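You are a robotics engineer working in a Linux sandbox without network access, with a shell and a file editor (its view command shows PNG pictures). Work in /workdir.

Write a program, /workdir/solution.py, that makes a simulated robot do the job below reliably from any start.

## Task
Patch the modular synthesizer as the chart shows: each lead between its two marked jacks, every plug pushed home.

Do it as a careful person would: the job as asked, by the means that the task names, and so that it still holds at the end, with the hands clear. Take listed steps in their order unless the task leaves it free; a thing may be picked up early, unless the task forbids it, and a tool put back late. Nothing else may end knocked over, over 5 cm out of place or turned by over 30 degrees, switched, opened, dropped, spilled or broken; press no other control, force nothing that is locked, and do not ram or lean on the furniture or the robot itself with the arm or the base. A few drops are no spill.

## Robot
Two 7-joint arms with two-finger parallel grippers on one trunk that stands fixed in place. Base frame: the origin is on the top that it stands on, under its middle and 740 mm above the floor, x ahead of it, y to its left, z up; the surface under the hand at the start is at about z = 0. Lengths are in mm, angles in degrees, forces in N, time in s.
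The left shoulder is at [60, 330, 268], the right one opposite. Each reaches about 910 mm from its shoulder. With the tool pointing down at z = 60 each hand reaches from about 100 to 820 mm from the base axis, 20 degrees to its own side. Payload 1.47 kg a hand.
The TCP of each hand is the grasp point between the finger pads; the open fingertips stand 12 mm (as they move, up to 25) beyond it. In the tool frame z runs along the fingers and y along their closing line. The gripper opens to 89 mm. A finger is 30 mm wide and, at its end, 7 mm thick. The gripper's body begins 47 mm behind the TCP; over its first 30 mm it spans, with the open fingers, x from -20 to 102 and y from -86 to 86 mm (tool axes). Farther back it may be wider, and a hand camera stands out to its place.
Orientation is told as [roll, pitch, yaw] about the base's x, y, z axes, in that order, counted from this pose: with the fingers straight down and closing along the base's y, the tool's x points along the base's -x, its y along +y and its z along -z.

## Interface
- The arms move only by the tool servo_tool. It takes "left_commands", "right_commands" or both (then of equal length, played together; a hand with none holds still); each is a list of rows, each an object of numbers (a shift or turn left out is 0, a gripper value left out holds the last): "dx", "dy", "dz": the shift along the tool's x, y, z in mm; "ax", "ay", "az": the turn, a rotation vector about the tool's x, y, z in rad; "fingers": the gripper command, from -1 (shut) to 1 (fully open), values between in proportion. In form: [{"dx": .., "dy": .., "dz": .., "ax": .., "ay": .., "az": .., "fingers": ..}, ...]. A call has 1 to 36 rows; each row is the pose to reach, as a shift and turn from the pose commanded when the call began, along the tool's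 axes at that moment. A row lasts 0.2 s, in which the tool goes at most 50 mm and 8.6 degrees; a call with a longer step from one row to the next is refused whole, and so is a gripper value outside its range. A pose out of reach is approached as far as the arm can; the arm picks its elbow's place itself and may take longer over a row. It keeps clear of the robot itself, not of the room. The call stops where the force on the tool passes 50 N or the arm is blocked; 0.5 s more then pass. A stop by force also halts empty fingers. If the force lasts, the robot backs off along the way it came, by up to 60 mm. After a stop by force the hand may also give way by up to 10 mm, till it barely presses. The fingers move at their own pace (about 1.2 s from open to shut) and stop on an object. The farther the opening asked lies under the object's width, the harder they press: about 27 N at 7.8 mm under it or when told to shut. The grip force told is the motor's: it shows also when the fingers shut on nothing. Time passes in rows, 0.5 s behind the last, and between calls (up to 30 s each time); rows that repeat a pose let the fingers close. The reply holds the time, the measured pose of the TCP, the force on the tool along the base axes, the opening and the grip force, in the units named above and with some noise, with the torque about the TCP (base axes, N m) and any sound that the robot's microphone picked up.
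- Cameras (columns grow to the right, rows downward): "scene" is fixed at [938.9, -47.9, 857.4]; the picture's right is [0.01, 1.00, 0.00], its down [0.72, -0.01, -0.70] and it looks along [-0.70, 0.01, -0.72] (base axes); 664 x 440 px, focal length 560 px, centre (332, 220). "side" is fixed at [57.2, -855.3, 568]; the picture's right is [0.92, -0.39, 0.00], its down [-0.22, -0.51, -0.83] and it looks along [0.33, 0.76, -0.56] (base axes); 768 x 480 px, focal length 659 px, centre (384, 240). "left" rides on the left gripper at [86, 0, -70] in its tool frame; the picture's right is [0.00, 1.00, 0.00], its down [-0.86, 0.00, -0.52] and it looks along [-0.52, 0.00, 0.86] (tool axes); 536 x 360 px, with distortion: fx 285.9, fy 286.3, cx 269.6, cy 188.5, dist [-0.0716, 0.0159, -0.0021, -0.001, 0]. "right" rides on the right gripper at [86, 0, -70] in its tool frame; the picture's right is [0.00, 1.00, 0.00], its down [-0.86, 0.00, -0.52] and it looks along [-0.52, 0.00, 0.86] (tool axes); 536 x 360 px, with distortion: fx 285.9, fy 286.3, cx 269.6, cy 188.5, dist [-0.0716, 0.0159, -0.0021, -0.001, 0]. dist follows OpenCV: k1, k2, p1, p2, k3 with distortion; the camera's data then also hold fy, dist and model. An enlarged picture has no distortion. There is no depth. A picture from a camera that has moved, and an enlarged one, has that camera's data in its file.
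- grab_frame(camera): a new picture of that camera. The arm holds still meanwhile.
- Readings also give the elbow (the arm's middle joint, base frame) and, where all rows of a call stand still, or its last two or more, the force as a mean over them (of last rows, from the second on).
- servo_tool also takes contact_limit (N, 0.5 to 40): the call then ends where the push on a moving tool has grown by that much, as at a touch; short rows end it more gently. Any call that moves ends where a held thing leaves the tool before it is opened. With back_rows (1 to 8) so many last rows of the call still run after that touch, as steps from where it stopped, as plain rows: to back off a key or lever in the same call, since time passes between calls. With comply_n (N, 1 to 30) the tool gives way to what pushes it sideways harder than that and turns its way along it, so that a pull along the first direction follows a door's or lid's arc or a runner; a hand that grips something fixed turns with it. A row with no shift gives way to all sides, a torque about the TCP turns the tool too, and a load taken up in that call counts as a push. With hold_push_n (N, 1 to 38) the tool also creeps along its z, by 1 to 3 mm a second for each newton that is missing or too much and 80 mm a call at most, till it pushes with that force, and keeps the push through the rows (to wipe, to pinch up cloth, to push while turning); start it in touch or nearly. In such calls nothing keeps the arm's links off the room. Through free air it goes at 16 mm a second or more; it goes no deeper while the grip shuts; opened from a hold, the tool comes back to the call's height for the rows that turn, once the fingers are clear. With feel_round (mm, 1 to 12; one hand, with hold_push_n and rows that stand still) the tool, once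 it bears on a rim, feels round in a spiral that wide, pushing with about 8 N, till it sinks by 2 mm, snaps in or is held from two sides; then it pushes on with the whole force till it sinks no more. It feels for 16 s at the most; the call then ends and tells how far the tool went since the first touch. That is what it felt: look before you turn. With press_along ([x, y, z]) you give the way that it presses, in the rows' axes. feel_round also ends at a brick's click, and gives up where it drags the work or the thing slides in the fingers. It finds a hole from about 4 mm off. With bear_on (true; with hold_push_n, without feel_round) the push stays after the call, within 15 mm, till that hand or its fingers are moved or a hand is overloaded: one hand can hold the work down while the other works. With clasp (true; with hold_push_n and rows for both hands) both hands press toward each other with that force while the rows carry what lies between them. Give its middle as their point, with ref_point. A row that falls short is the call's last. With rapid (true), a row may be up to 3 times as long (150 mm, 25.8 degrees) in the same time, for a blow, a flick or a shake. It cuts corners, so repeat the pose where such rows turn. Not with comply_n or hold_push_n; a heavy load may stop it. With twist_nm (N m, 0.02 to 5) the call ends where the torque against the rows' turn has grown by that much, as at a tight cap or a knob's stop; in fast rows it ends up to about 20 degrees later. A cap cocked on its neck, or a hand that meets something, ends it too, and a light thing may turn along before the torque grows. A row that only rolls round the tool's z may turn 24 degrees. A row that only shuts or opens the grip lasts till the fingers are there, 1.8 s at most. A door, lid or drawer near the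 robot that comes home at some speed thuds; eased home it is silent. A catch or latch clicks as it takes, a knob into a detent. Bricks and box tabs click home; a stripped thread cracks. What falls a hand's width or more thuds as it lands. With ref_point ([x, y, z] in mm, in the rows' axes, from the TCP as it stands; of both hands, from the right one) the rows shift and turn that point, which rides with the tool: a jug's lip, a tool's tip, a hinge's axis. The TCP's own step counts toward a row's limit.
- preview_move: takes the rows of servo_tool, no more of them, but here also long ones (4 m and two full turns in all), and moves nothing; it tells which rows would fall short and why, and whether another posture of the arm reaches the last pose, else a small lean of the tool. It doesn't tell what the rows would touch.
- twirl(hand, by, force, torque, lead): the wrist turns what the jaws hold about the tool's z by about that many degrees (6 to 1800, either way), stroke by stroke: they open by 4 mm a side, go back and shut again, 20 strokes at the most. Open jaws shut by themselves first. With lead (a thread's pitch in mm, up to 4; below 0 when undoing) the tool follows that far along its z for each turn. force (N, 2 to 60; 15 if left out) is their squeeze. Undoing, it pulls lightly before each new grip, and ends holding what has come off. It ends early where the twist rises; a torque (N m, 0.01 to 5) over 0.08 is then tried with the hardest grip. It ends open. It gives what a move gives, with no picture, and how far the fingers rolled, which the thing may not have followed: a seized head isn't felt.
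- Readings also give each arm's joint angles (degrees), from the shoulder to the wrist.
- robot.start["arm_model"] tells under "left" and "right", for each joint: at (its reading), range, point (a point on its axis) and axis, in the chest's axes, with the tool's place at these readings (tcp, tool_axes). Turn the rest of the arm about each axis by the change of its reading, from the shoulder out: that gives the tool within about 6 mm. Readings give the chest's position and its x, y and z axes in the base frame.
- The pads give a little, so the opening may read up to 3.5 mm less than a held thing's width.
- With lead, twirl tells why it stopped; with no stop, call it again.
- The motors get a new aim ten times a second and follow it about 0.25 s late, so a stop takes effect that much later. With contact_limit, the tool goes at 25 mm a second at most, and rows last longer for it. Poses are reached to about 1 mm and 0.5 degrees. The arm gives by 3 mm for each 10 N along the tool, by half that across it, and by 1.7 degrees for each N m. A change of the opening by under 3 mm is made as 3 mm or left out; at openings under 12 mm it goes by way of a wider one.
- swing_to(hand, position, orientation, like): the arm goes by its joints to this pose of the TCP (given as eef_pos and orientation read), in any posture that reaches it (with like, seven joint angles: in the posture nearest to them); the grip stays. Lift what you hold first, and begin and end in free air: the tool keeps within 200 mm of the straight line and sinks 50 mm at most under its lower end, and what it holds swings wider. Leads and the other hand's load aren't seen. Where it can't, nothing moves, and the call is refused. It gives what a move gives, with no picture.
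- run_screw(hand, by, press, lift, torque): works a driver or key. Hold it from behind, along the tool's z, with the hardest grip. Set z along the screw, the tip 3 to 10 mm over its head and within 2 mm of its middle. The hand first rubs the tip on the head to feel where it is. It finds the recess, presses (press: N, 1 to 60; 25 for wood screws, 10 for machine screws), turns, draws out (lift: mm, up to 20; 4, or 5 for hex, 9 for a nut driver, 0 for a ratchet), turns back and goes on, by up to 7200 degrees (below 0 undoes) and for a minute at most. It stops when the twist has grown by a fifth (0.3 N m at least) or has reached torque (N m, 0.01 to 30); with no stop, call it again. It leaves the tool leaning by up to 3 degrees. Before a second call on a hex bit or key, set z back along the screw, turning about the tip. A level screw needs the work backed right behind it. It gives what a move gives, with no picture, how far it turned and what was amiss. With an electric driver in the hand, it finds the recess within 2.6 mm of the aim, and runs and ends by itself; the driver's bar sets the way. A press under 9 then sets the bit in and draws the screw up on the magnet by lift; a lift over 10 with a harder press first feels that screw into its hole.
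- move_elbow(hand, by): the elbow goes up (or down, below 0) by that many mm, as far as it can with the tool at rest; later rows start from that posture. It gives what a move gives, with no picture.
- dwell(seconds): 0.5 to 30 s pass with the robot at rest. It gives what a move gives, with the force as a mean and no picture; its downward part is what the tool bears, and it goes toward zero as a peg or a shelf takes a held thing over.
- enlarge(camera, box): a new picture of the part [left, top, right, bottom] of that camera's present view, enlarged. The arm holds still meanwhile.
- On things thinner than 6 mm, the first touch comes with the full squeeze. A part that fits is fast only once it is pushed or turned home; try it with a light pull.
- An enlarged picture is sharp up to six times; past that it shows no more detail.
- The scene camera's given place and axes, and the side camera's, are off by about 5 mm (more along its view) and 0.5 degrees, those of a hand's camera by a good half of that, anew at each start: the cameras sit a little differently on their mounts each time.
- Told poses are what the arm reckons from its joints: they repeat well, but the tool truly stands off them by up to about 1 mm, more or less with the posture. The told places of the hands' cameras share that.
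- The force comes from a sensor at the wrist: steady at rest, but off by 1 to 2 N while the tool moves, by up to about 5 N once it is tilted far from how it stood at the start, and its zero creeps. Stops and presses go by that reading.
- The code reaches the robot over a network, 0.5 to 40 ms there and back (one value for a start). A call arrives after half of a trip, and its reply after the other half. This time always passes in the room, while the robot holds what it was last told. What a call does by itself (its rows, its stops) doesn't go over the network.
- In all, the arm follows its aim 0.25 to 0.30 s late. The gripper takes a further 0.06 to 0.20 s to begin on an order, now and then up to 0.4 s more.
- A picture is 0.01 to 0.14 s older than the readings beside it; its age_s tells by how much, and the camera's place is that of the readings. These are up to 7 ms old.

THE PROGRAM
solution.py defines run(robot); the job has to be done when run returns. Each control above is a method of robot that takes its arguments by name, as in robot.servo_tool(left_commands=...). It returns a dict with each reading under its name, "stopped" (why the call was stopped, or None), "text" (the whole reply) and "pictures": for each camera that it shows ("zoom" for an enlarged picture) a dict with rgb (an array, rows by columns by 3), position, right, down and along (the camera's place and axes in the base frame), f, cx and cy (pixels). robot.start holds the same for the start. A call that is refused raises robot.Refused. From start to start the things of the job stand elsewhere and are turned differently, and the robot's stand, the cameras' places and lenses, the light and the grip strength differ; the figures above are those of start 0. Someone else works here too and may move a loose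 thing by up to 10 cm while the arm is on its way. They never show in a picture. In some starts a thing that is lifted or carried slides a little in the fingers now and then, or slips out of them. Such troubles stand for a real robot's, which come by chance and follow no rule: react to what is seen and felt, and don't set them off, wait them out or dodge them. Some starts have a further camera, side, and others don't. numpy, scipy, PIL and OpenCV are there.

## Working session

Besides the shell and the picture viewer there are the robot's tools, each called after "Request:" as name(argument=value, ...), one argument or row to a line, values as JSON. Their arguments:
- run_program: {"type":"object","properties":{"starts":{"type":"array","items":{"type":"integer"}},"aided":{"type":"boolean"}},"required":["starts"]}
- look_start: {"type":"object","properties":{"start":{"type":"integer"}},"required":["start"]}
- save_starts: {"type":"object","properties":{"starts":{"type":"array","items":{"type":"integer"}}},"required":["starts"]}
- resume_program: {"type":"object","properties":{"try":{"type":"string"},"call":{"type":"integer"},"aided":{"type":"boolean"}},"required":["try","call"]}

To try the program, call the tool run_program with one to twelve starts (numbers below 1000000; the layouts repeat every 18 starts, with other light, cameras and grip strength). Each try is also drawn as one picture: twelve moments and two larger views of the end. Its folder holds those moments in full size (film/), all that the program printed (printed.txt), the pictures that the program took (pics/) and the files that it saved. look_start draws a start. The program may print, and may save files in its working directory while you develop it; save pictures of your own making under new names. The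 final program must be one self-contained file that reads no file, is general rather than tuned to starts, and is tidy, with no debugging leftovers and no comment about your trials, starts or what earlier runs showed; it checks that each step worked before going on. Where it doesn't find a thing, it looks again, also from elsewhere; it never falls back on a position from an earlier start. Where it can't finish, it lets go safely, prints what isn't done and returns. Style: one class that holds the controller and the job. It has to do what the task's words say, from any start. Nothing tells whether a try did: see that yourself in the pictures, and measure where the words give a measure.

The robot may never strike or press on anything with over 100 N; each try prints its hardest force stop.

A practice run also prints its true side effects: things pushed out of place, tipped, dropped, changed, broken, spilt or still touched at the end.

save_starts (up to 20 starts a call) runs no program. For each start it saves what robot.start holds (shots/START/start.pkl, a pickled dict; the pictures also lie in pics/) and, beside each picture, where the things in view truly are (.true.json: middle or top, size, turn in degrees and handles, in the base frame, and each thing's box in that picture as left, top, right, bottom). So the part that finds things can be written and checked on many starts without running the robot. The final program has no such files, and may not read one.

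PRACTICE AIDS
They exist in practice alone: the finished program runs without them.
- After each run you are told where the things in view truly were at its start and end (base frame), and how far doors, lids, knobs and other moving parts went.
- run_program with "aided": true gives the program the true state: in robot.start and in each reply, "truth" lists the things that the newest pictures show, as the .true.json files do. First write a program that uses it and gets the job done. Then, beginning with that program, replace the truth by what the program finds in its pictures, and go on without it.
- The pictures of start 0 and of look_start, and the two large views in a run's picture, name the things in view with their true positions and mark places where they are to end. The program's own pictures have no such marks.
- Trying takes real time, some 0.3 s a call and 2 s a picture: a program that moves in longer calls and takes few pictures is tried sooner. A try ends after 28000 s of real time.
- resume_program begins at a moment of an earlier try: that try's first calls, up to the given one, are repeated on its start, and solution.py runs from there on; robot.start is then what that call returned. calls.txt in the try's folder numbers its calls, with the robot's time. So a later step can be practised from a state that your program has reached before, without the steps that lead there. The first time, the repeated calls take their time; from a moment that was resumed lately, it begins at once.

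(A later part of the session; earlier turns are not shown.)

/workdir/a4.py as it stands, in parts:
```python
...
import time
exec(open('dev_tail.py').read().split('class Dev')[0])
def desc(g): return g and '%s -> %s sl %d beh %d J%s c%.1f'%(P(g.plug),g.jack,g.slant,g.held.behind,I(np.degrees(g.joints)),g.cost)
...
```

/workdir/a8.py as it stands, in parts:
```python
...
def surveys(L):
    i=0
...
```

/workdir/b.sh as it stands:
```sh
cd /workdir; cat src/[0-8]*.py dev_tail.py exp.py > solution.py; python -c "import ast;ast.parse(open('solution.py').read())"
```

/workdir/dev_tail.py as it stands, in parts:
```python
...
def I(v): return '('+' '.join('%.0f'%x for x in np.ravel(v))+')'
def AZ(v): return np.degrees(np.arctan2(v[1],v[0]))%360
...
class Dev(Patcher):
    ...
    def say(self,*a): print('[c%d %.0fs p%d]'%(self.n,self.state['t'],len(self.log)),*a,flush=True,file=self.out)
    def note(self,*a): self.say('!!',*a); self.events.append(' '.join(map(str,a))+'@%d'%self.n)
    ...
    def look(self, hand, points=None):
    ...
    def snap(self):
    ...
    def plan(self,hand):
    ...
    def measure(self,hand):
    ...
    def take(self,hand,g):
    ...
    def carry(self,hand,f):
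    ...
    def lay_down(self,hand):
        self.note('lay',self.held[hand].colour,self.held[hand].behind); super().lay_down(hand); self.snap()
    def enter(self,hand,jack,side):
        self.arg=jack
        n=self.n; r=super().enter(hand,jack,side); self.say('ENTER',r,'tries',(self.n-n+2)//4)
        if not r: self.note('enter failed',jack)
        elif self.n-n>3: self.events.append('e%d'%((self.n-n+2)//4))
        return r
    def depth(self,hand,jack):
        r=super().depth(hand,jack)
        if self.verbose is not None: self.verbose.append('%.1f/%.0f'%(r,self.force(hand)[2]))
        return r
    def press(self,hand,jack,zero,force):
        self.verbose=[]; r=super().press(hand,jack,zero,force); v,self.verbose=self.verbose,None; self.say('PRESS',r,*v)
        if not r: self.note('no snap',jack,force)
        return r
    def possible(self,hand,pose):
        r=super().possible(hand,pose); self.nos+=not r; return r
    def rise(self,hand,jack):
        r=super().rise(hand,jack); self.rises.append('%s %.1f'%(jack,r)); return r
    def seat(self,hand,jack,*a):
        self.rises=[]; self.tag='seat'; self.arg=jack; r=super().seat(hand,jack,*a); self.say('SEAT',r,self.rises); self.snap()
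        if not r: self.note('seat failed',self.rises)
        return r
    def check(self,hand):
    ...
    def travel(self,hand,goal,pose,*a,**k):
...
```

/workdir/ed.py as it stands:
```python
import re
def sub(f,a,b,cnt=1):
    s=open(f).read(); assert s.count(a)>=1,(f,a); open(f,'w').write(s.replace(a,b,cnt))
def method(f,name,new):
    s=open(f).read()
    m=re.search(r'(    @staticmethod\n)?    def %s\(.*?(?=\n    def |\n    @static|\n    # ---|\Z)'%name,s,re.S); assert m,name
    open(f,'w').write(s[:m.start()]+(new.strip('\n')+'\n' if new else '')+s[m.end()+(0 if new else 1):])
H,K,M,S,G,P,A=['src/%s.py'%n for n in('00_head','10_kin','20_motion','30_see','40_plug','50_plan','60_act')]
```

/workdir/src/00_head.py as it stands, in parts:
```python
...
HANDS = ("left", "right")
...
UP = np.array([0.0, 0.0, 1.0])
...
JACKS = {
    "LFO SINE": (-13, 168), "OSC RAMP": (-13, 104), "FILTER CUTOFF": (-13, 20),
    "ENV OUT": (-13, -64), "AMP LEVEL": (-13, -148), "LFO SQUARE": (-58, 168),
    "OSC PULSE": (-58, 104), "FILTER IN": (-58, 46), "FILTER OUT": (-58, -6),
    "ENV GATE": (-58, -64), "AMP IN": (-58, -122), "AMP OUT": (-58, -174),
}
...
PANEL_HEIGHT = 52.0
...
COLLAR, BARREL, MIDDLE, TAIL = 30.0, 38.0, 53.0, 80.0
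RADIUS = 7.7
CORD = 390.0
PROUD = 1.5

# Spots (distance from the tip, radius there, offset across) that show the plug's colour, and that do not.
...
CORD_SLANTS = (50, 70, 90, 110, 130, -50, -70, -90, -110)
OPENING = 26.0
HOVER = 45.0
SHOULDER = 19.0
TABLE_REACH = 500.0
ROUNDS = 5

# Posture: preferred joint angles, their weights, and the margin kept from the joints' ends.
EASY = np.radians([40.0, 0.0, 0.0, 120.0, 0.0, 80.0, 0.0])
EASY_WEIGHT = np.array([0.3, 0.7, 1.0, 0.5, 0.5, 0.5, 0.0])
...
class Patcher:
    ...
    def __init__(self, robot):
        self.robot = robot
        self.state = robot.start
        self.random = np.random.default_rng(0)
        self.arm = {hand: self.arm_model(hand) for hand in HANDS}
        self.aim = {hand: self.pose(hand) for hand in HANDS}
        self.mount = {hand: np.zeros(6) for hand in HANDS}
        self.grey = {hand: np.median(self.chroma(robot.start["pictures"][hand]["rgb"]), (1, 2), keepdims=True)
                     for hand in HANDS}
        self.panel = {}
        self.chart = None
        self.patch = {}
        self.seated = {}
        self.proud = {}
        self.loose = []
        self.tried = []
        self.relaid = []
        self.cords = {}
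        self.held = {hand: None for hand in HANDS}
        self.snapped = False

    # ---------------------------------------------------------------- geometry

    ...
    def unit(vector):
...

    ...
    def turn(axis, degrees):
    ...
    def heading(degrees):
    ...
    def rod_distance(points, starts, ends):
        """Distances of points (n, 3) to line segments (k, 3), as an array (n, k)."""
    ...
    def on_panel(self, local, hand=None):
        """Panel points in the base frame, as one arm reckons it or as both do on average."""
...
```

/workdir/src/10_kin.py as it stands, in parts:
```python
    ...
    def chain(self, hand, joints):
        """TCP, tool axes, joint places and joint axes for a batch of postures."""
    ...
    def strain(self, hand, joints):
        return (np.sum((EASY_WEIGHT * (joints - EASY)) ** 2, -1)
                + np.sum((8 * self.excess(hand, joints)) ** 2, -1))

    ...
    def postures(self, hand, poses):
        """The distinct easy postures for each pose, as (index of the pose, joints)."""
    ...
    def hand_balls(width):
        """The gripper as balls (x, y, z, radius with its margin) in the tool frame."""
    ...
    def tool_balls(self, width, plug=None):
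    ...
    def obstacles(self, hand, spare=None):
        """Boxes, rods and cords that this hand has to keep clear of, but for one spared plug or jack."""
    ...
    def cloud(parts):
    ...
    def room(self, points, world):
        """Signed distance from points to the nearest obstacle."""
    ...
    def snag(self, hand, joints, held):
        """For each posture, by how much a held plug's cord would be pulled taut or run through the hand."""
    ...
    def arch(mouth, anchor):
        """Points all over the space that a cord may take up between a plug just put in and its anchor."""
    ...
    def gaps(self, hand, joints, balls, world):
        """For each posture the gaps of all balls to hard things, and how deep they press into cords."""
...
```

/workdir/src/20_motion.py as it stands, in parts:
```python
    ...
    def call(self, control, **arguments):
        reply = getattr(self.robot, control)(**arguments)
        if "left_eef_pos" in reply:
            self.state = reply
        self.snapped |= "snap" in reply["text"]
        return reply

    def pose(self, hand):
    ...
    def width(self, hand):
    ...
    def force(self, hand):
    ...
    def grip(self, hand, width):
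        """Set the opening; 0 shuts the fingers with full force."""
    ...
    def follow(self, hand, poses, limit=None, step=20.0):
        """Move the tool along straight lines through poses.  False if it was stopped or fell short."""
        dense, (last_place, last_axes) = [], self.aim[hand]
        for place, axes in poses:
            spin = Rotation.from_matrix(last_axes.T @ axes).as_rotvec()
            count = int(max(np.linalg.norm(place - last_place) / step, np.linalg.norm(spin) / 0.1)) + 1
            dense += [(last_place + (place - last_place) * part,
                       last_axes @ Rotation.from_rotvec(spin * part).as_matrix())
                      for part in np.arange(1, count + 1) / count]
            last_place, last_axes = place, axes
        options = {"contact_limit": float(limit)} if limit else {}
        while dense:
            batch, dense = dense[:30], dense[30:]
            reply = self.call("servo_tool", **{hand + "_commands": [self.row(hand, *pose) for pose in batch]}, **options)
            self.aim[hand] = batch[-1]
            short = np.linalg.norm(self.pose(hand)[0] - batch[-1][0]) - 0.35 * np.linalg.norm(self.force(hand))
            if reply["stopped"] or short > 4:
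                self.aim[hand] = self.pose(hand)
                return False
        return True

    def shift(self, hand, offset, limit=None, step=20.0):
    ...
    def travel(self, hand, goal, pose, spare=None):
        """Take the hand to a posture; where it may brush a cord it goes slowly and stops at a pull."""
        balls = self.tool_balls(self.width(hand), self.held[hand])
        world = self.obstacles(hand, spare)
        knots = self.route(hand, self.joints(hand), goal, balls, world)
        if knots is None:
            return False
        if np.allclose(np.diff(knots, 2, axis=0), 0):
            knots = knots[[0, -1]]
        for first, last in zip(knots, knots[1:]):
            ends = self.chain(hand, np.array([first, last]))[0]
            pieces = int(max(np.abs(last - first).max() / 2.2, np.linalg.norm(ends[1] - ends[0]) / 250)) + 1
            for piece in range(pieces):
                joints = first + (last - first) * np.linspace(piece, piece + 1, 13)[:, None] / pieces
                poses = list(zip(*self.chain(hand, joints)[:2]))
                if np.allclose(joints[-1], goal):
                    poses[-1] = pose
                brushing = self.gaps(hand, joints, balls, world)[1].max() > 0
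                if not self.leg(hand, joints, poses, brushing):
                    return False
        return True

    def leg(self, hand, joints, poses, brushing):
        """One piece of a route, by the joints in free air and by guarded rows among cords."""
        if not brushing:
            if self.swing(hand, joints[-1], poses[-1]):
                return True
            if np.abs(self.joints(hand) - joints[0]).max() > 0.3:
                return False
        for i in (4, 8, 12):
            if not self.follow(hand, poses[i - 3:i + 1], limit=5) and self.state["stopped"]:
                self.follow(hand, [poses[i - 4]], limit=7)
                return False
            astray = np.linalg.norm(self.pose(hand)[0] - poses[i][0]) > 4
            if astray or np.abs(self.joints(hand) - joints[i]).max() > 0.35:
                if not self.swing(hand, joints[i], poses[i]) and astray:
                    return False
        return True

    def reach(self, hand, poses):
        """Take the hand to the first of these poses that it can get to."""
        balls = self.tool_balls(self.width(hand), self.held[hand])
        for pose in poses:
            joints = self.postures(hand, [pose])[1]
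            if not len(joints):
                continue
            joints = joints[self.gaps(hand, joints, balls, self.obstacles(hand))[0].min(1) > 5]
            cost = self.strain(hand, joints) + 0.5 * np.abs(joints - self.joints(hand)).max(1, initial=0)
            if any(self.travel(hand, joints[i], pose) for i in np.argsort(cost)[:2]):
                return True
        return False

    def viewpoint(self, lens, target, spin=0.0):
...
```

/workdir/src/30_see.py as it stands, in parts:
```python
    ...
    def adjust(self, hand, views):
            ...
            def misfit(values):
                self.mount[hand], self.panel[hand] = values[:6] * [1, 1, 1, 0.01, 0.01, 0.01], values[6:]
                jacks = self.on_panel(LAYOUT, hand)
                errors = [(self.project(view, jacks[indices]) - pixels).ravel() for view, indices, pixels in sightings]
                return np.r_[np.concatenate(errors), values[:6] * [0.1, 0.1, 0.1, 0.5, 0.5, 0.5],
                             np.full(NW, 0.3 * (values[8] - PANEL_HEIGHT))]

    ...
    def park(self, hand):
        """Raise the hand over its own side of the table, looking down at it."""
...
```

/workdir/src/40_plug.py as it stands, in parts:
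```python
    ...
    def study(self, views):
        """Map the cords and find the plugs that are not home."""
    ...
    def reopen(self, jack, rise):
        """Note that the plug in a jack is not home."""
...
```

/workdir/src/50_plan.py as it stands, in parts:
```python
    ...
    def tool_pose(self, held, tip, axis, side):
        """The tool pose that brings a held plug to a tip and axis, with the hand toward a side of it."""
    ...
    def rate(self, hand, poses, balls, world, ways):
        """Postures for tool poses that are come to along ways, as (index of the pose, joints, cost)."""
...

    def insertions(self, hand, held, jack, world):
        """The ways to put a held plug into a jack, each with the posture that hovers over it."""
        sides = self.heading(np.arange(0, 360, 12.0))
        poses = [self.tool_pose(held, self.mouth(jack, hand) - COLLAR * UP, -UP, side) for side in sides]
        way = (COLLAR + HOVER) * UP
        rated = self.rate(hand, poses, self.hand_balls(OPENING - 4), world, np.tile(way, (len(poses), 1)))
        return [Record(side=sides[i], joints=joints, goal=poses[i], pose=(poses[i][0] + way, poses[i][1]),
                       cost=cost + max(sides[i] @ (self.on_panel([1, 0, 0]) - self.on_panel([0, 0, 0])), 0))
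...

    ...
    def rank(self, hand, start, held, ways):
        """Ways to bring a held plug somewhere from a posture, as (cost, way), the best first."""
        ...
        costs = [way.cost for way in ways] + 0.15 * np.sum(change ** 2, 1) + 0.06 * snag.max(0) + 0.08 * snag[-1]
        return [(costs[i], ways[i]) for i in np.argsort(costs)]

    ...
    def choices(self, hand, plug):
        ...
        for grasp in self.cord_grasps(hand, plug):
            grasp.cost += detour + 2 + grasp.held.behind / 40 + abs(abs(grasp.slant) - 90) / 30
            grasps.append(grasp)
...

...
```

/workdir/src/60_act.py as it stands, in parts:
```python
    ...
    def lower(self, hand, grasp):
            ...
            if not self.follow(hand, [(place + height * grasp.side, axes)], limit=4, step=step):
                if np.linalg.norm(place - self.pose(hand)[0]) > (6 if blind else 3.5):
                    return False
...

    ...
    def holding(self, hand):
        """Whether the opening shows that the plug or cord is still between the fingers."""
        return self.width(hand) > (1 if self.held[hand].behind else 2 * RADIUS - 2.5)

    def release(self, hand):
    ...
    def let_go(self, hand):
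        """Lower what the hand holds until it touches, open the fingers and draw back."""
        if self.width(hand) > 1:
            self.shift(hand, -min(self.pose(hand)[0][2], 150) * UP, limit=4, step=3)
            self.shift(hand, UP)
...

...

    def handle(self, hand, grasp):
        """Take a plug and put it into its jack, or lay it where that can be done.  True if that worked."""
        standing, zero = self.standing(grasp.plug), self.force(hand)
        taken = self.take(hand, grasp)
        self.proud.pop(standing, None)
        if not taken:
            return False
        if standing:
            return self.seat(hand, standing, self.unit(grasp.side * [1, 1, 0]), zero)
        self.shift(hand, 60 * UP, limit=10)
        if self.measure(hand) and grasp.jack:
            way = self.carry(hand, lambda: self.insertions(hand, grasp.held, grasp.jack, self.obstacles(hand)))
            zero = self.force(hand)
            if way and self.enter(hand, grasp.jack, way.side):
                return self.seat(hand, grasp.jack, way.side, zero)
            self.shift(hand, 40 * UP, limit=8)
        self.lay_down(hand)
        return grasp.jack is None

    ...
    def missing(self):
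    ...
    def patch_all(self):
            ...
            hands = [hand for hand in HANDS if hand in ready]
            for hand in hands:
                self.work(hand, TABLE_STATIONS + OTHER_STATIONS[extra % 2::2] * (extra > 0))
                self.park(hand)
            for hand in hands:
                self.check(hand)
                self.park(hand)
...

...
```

```bash
cd /workdir; cp -r src src_v3; python3 - <<'E'
from ed import *
sub(S,"""                return np.r_[np.concatenate(errors), values[:6] * [0.1, 0.1, 0.1, 0.5, 0.5, 0.5],
                             np.full(NW, 0.3 * (values[8] - PANEL_HEIGHT))]""","""                priors = np.r_[values[:6] * [0.1, 0.1, 0.1, 0.5, 0.5, 0.5], 4 * (values[8] - PANEL_HEIGHT)]
                return np.concatenate([*errors, priors])""")
sub(H,"""OPENING = 26.0
HOVER = 45.0
SHOULDER = 19.0
""","""OPENING = 26.0
HOVER = 45.0
SKIM = 6.0
SHOULDER = 19.0
ATTEMPTS = 4
""")
sub(H,"""# Posture: preferred""","""# How a plug may come to a jack: it goes down at a distance and bearing (from the hand's side), skims
# over the panel to some way beyond the jack, and comes back.
ENTRIES = np.array([(0, 0, 0)] + list(itertools.product((45, 85, 125), (0, 45, -45, 90, -90, 180), (0, 30))), float)

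# Posture: preferred""")
sub(H,"""        self.relaid = []
""","""        self.relaid = []
        self.entered = {jack: [] for jack in JACKS}
""")
sub(H,"""        self.snapped = False
""","""        self.snapped = False
        self.stops = 0
""")
sub(K,"""        return (np.sum((EASY_WEIGHT * (joints - EASY)) ** 2, -1)
""","""        return (np.sum((EASY_WEIGHT * (joints - EASY)) ** 2, -1) + 1.5 * np.exp(-5 * joints[..., 5] ** 2)
""")
sub(M,"""        self.snapped |= "snap" in reply["text"]
""","""        self.snapped |= "snap" in reply["text"]
        self.stops += bool(reply.get("stopped"))
""")
sub(M,"- 0.35 * np.linalg.norm(self.force(hand))","- 0.45 * np.linalg.norm(self.force(hand))")
sub(M,"""                brushing = self.gaps(hand, joints, balls, world)[1].max() > 0
                if not self.leg(hand, joints, poses, brushing):
                    return False
        return True
""","""                if not self.leg(hand, joints, poses, self.risky(hand, joints, balls, world)):
                    return False
        return True

    def risky(self, hand, joints, balls, world):
        \"\"\"Whether the hand may brush or pull a cord in one of these postures.\"\"\"
        tcp, held = self.chain(hand, joints)[0], self.held[hand]
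        tops = self.cloud(self.mouth(jack)[None] + 50 * UP for jack in [*self.seated, *self.proud])
        return (self.gaps(hand, joints, balls, world)[1].max() > 0 or tops.query(tcp[0])[0] < 160
                or bool(held) and self.snag(hand, joints, held).max() > 10)
""")
sub(M,"def leg(self, hand, joints, poses, brushing):","def leg(self, hand, joints, poses, guarded):")
sub(M,"if not brushing:","if not guarded:")
sub(M,"""            if any(self.travel(hand, joints[i], pose) for i in np.argsort(cost)[:2]):
                return True
        return False
""","""            for i in np.argsort(cost)[:2]:
                stops = self.stops
                if self.travel(hand, joints[i], pose):
                    return True
                if self.stops > stops:
                    self.wriggle(hand)
        return False

    def wriggle(self, hand):
        \"\"\"Try to slip the empty hand out of a cord: roll it, and draw it back along its fingers.\"\"\"
        place, axes = self.aim[hand]
        self.grip(hand, self.random.choice([14, 50]))
        self.follow(hand, [(place, axes @ self.turn("z", self.random.uniform(-60, 60)))], limit=6)
        self.shift(hand, -50 * axes[:, 2], limit=6)
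        self.grip(hand, OPENING)
""")
method(P,"insertions",'''    def entry(self, held, jack, mouth, side, world):
        """The best path for a plug's tip from beside a jack to past it, and the risk of catching a cord on it."""
        length, bearing, beyond = ENTRIES.T[..., None]
        ways = np.cos(np.radians(bearing)) * side + np.sin(np.radians(bearing)) * np.cross(UP, side)
        starts, ends = length * ways, -beyond * ways
        cords = world.cords.data - mouth
        over, low = (cords[(cords[:, 2] > -5) & (cords[:, 2] < top)] * [1, 1, 0] for top in (np.inf, 40))
        shadow = self.rod_distance(over, starts, starts + 35 * side).min(0, initial=99)
        crossed = self.rod_distance(low, starts, 0 * ends).min(0, initial=99)
        risk = (np.maximum(28 - shadow, 0) / 5 + np.maximum(18 - crossed, 0) / (3 + beyond[:, 0] / 15)
                + (length + beyond)[:, 0] / 80)
        for earlier in self.entered[jack]:
            risk += (4 * np.exp(-np.sum((starts - earlier.path[0]) ** 2, 1) / 50 ** 2) - beyond[:, 0] / 40
                     + 2 * max(side @ earlier.side, 0) ** 4)
        place, axes = self.tool_pose(held, mouth + SKIM * UP, -UP, side)
        balls = self.tool_balls(2 * RADIUS, held)
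        for i in np.argsort(risk):
            centres = place + balls[:, :3] @ axes.T + np.linspace(starts[i], ends[i], 12)[:, None]
            if not length[i] or (self.room(centres, world) - balls[:, 3]).min() > 0:
                return np.array([starts[i], ends[i]]), risk[i]

    def insertions(self, hand, held, jack, world):
        """The ways to put a held plug into a jack, each with the posture that hovers over its entry."""
        mouth, sides = self.mouth(jack, hand), self.heading(np.arange(0, 360, 12.0))
        poses = [self.tool_pose(held, mouth - COLLAR * UP, -UP, side) for side in sides]
        paths, risks = zip(*(self.entry(held, jack, mouth, side, world) for side in sides))
        ways = np.array(paths)[:, 0] + (COLLAR + HOVER) * UP
        costs = risks + np.maximum(sides @ (self.on_panel([1, 0, 0]) - self.on_panel([0, 0, 0])), 0)
        return [Record(side=sides[i], path=paths[i], joints=joints, goal=poses[i],
                       pose=(poses[i][0] + ways[i], poses[i][1]), cost=cost + costs[i])
                for i, joints, cost in self.rate(hand, poses, self.hand_balls(OPENING - 4), world, ways)]
''')
sub(P,"        return [(costs[i], ways[i]) for i in np.argsort(costs)]","        return [(costs[i], ways[i]) for i in np.argsort(costs) if snag[-1, i] < 70]")
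sub(P,"grasp.held.behind / 40 +","grasp.held.behind / (15 if grasp.held.tied else 40) +")
sub(A,"> (6 if blind else 3.5)","> (6 if blind else 4.5)")
method(A,"enter",'''    def enter(self, hand, jack, way):
        """Skim to the jack and find its hole with the plug's tip.  True if the tip is well inside."""
        mouth, side = self.mouth(jack, hand), way.side
        self.entered[jack].append(way)
        path = [self.tool_pose(self.held[hand], mouth + spot + SKIM * UP, -UP, side) for spot in way.path]
        if way.path.any() and not (self.follow(hand, path, limit=6) and self.measure(hand)):
            return False
        for out, over in ((0, 0), (2, 0), (-2, 0), (0, 2), (0, -2), (3, 2), (-3, -2), (3, -2), (-3, 2)):
            spot = mouth + out * side + over * np.cross(UP, side) + SKIM * UP
            if not self.follow(hand, [self.tool_pose(self.held[hand], spot, -UP, side)], limit=6):
                return False
            self.shift(hand, -(SKIM + 9) * UP, limit=5, step=1.2)
            if self.depth(hand, jack) > 4.5:
                return True
            self.shift(hand, 8 * UP)
            if not self.measure(hand):
                return False
        return False

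    def slide(self, hand, jack, zero, goal, force):
        """Slide the plug in its jack toward a depth, in steps that give way sideways, up to a snap or a force.

        True if it is blocked: past the jack's spring the load has grown again, though it is not home.
        """
        self.snapped, least, way = False, np.inf, np.sign(goal - self.depth(hand, jack))
        for _ in range(24):
            load, depth, snapped = self.force(hand) - zero, self.depth(hand, jack), self.snapped
            least = min(least, load[2]) if depth > SPRING + 1.5 else least
            blocked = not snapped and depth > SPRING + 4.5 and load[2] > max(least + 5, 24)
            if blocked or way * load[2] > force or way * (goal - depth) < 0 or not self.holding(hand):
                break
            step = 1.5 if snapped else np.clip((force + 4 - way * load[2]) / 6, 1, 3.5)
            self.shift(hand, 0.12 * load * [1, 1, 0] - way * step * UP, step=4)
            if snapped or self.state["stopped"]:
                break
        self.shift(hand, 0.3 * (self.force(hand) - zero))
        return blocked

    def regrip(self, hand, jack, depth, width):
        """Take a new grip on the plug, with the fingers where they would hold it at that depth."""
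        self.grip(hand, 2 * RADIUS + 5)
        self.shift(hand, (self.depth(hand, jack) - depth) * UP, limit=8)
        self.grip(hand, width)

    def fouled(self, hand, jack, zero):
        self.slide(hand, jack, zero, SPRING - 6, 12)
        return False
''')
method(A,"press",'''    def press(self, hand, jack, zero):
        """Push the plug home, by its shoulder if the fingers slide on its barrel.  True if it snaps in."""
        held = self.held[hand]
        if not self.slide(hand, jack, zero, COLLAR + 3, 32) and not self.snapped:
            self.regrip(hand, jack, 8 - SHOULDER, 9.5)
            self.held[hand] = Record(**vars(held) | {"tip": held.tip + SHOULDER * held.axis, "behind": SHOULDER})
            self.slide(hand, jack, zero, COLLAR + 5, 35)
            self.held[hand] = held
        if not self.snapped:
            self.regrip(hand, jack, SPRING + 4, 0)
        return self.snapped

    def withdraw(self, hand, jack, zero):
        """Pull the plug out of its jack and lift it high, so that cords slip off.  False if it is lost."""
        if self.depth(hand, jack) > 0:
            self.slide(hand, jack, zero, 0, 40)
        if self.holding(hand):
            self.shift(hand, 130 * UP, limit=6)
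        return self.measure(hand)
''')
method(A,"seat",'''    def leave(self, hand, jack, side):
        """Let go of a plug that has snapped in, draw back and look at it.  True unless it stands proud."""
        held = self.held[hand]
        self.release(hand)
        self.cords[held.colour] = self.arch(self.mouth(jack) + 30 * UP, held.anchor)
        self.seated[jack], rise = held.colour, np.nan
        for count, way in enumerate((25 * side + 22 * UP, 45 * side + 20 * UP, 10 * side + 20 * UP)):
            if not self.shift(hand, way, limit=5):
                self.shift(hand, -0.2 * way, limit=5)
            if count and not (rise := np.fmin(rise, self.rise(hand, jack))) >= PROUD:
                return True
        self.reopen(jack, rise)
        return False

    def insert(self, hand, jack):
        """Put the held plug into a jack, by other ways while a cord gets under it.  Gives the way or None."""
        held = self.held[hand]
        for _ in range(ATTEMPTS):
            way = self.carry(hand, lambda: self.insertions(hand, held, jack, self.obstacles(hand)))
            if not way:
                break
            zero = self.force(hand)
            if self.enter(hand, jack, way) and not self.fouled(hand, jack, zero) and self.press(hand, jack, zero):
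                return way
            if not self.withdraw(hand, jack, zero):
                break
        return None
''')
method(A,"handle",'''    def handle(self, hand, grasp):
        """Take a plug and put it into its jack, or lay it where that can be done.  True if that worked."""
        standing, zero = self.standing(grasp.plug), self.force(hand)
        taken = self.take(hand, grasp)
        self.proud.pop(standing, None)
        if not taken:
            return False
        if not standing:
            self.shift(hand, 60 * UP, limit=10)
        elif self.press(hand, standing, zero):
            return self.leave(hand, standing, self.unit(grasp.side * [1, 1, 0]))
        holding = self.withdraw(hand, standing, zero) if standing else self.measure(hand)
        if way := holding and grasp.jack and self.insert(hand, grasp.jack):
            return self.leave(hand, grasp.jack, way.side)
        self.lay_down(hand)
        return grasp.jack is None
''')
sub(A,"""            for hand in hands:
                self.check(hand)
                self.park(hand)
            if self.patch and not self.missing():
""","""            stops = self.stops
            for hand in hands:
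                self.check(hand)
                self.park(hand)
            if self.patch and not self.missing() and self.stops == stops:
""")
sub(H,"PROUD = 1.5\n","""
# The depth at which a jack's spring resists most, and the height above home from which a plug is not home.
SPRING = 20.0
PROUD = 1.5
""")
s=open('dev_tail.py').read()
a=s.index("    def enter(self"); b=s.index("    def depth(self")
s=s[:a]+'''    def enter(self,hand,jack,way):
        self.arg=jack
        n=self.n; r=super().enter(hand,jack,way); k=(self.n-n+2-2*way.path.any())//4; self.say('ENTER',jack,r,'tries',k,'side %.0f'%AZ(way.side),I(way.path[:,:2]),'cost %.1f'%way.cost)
        if not r: self.note('enter failed',jack)
        elif k>1: self.events.append('e%d'%k)
        return r
    def fouled(self,hand,jack,zero):
        r=super().fouled(hand,jack,zero); held=self.held[hand]; place,axes=self.pose(hand); self.tag='foul'; self.arg=jack
        self.look(hand,place+axes@(held.tip-26*held.axis)+22*np.r_[np.eye(3),-np.eye(3)]); return r
'''+s[b:]
a=s.index("    def press(self"); b=s.index("    def possible(self")
s=s[:a]+'''    def slide(self,hand,jack,zero,goal,force):
        self.verbose=[]; r=super().slide(hand,jack,zero,goal,force); v,self.verbose=self.verbose,None; self.say('SLIDE',goal,'blocked' if r else '','snap' if self.snapped else '',*v[1:])
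        if goal>COLLAR and not self.snapped: self.note('blocked' if r else 'slip',jack,force)
        return r
    def wriggle(self,hand):
        self.note('wriggle'); self.snap(); super().wriggle(hand)
'''+s[b:]
s=s.replace("def seat(self","def leave(self").replace("super().seat(","super().leave(")
open('dev_tail.py','w').write(s)
E
sh b.sh; python3 -c "import solution"; cat a4.py
```

```text
from a8 import *
import time
exec(open('dev_tail.py').read().split('class Dev')[0])
def desc(g): return g and '%s -> %s sl %d beh %d J%s c%.1f'%(P(g.plug),g.jack,g.slant,g.held.behind,I(np.degrees(g.joints)),g.cost)
for arg in sys.argv[1:]:
    run,*only=arg.split(':')
    d,L=load(run); d.state=dict(d.state); d.possible=lambda h,p:True
    for i,E in surveys(L):
        if len(E)<6 or only and str(i) not in only: continue
        V=[e['view'] for e in E]; hand=V[0].hand; d.seated=dict(E[0]['seated'])
        for h in HANDS: d.state[h+'_joint angles']=np.degrees(E[-1]['joints'][h])
        d.study(V); t0=time.time(); g=d.plan(hand); s=''; t=time.time()-t0
        print(run,i,hand[0],desc(g),'%.1fs'%t)
        for p in d.loose:
            if SIDE[hand]*d.to_panel(p.tip)[1]<-120: continue
            C=sorted(d.choices(hand,p),key=lambda g:g.cost); cg=[g for g in C if g.held.behind]
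            s=''
            if cg:
                keep=d.cords[p.colour]; d.cords[p.colour]=np.zeros((0,3)); r=d.rank(hand,cg[0].joints,cg[0].held,d.layings(hand,cg[0].held)); s='at %s lay %d'%(I(cg[0].goal[0]),len(r))+(' %s c%.1f'%(I(r[0][1].pose[0]),r[0][0]) if r else ''); d.cords[p.colour]=keep
            print('     ',len(C),desc(C[0]) if C else P(p),'| cord',len(cg),desc(cg[0]).split('->')[1] if cg else '',s)
```

```bash
cd /workdir; python3 - <<'E'
from ed import *
method(A,"withdraw",'''    def withdraw(self, hand, jack, zero):
        """Pull the plug out of its jack and lift it high, so that cords slip off.  False if it stays or is lost."""
        if self.depth(hand, jack) > 0:
            self.slide(hand, jack, zero, 0, 40)
        if self.holding(hand):
            self.shift(hand, 130 * UP, limit=6)
        if self.depth(hand, jack) > -2:
            self.grip(hand, OPENING)
        return self.measure(hand)
''')
sub(A,"return self.width(hand) > (1 if self.held[hand].behind else 2 * RADIUS - 2.5)","return (1 if self.held[hand].behind else 2 * RADIUS - 2.5) < self.width(hand) < OPENING - 3")
sub(A,"        if self.width(hand) > 1:\n","        if 1 < self.width(hand) < OPENING - 3:\n")
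E
sh b.sh; cat > a5.py <<'E'
from a8 import *
import time
exec(open('dev_tail.py').read().split('class Dev')[0])
for run in sys.argv[1:]:
    d,L=load(run); d.state=dict(d.state); d.possible=lambda h,p:True; n=0
    for i,E in surveys(L):
        if len(E)<6: continue
        n+=1
        if n>8: break
        V=[e['view'] for e in E]; hand=V[0].hand; d.seated=dict(E[0]['seated'])
        for h in HANDS: d.state[h+'_joint angles']=np.degrees(E[-1]['joints'][h])
        d.study(V); t0=time.time(); g=d.plan(hand); t=time.time()-t0
        if not g or not g.jack: print(run,i,g and 'lay'); continue
        d.cords[g.plug.colour]=np.zeros((0,3)); d.loose=[p for p in d.loose if p is not g.plug]; s=''
        for k in range(3):
            r=d.rank(hand,g.joints,g.held,d.insertions(hand,g.held,g.jack,d.obstacles(hand))); c,w=r[0]; s+=' | %.0f %s %.1f'%(AZ(w.side),I(w.path[:,:2]),w.cost); d.entered[g.jack].append(w)
        d.entered[g.jack]=[]
        print(run,i,hand[0],g.plug.colour,g.jack,g.slant,'c%.1f %.0fs'%(g.cost,t),s,flush=True)
E
timeout 550 python3 a5.py 014_start0 014_start7
```

```text
014_start0 13 l blue LFO SINE 45 c3.3 1s  | 264 (-0 -0 0 0) 0.1 | 336 (78 -35 -27 12) 2.1 | 228 (-63 57 22 -20) 1.3
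014_start0 25 l blue FILTER CUTOFF 54 c-16.8 2s  | 216 (-0 -0 0 0) 0.3 | 12 (18 -83 -6 29) 2.3 | 204 (78 35 -27 -12) 2.3
014_start0 38 l red OSC RAMP 45 c7.3 1s  | 336 (0 -0 -0 0) 1.1 | 24 (35 -78 -12 27) 2.4 | 228 (-57 -63 20 22) 2.7
014_start0 46 l red OSC RAMP 45 c7.4 1s  | 336 (0 -0 -0 0) 1.1 | 24 (35 -78 -12 27) 2.4 | 228 (-57 -63 20 22) 2.7
014_start0 58 l red FILTER IN 54 c-12.8 1s  | 228 (-85 -4 0 0) 1.3 | 228 (-0 -0 0 0) 4.2 | 132 (-63 -57 22 20) 5.8
014_start0 72 l red FILTER IN 45 c-2.0 1s  | 240 (-43 -12 0 0) 0.7 | 216 (36 26 -24 -18) 2.6 | 216 (-101 -73 24 18) 4.3
014_start0 79 l red FILTER IN 54 c0.4 1s  | 228 (-45 -2 0 0) 0.9 | 240 (23 39 -0 -0) 3.8 | 132 (-63 -57 22 20) 3.9
014_start0 86 None
014_start7 13 l blue LFO SINE 45 c1.9 1s  | 264 (-0 -0 0 0) 0.1 | 216 (-69 -50 24 18) 1.7 | 324 (50 69 -18 -24) 1.2
014_start7 25 l blue FILTER CUTOFF 45 c-17.3 1s  | 12 (0 0 -0 -0) 1.2 | 264 (-66 -53 23 19) 1.4 | 204 (78 35 -27 -12) 0.6
014_start7 37 l red OSC RAMP 54 c7.1 1s  | 192 (-38 25 0 -0) 2.2 | 12 (9 -44 -6 29) 1.7 | 336 (35 78 -12 -27) 2.8
014_start7 49 lay
014_start7 55 l red FILTER IN 45 c-14.0 1s  | 264 (-5 -45 0 0) 0.9 | 216 (-84 13 30 -5) 1.4 | 216 (73 -101 -18 24) 3.3
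014_start7 68 None
014_start7 74 r green AMP LEVEL 45 c4.8 2s  | 72 (0 0 -0 -0) 0.4 | 144 (-69 50 24 -18) 1.4 | 12 (18 -83 -6 29) 1.4
014_start7 87 r green ENV OUT 54 c-15.8 1s  | 348 (0 -0 -0 0) 1.2 | 24 (30 79 -11 -28) 3.9 | 156 (78 -35 -27 12) 2.7
```

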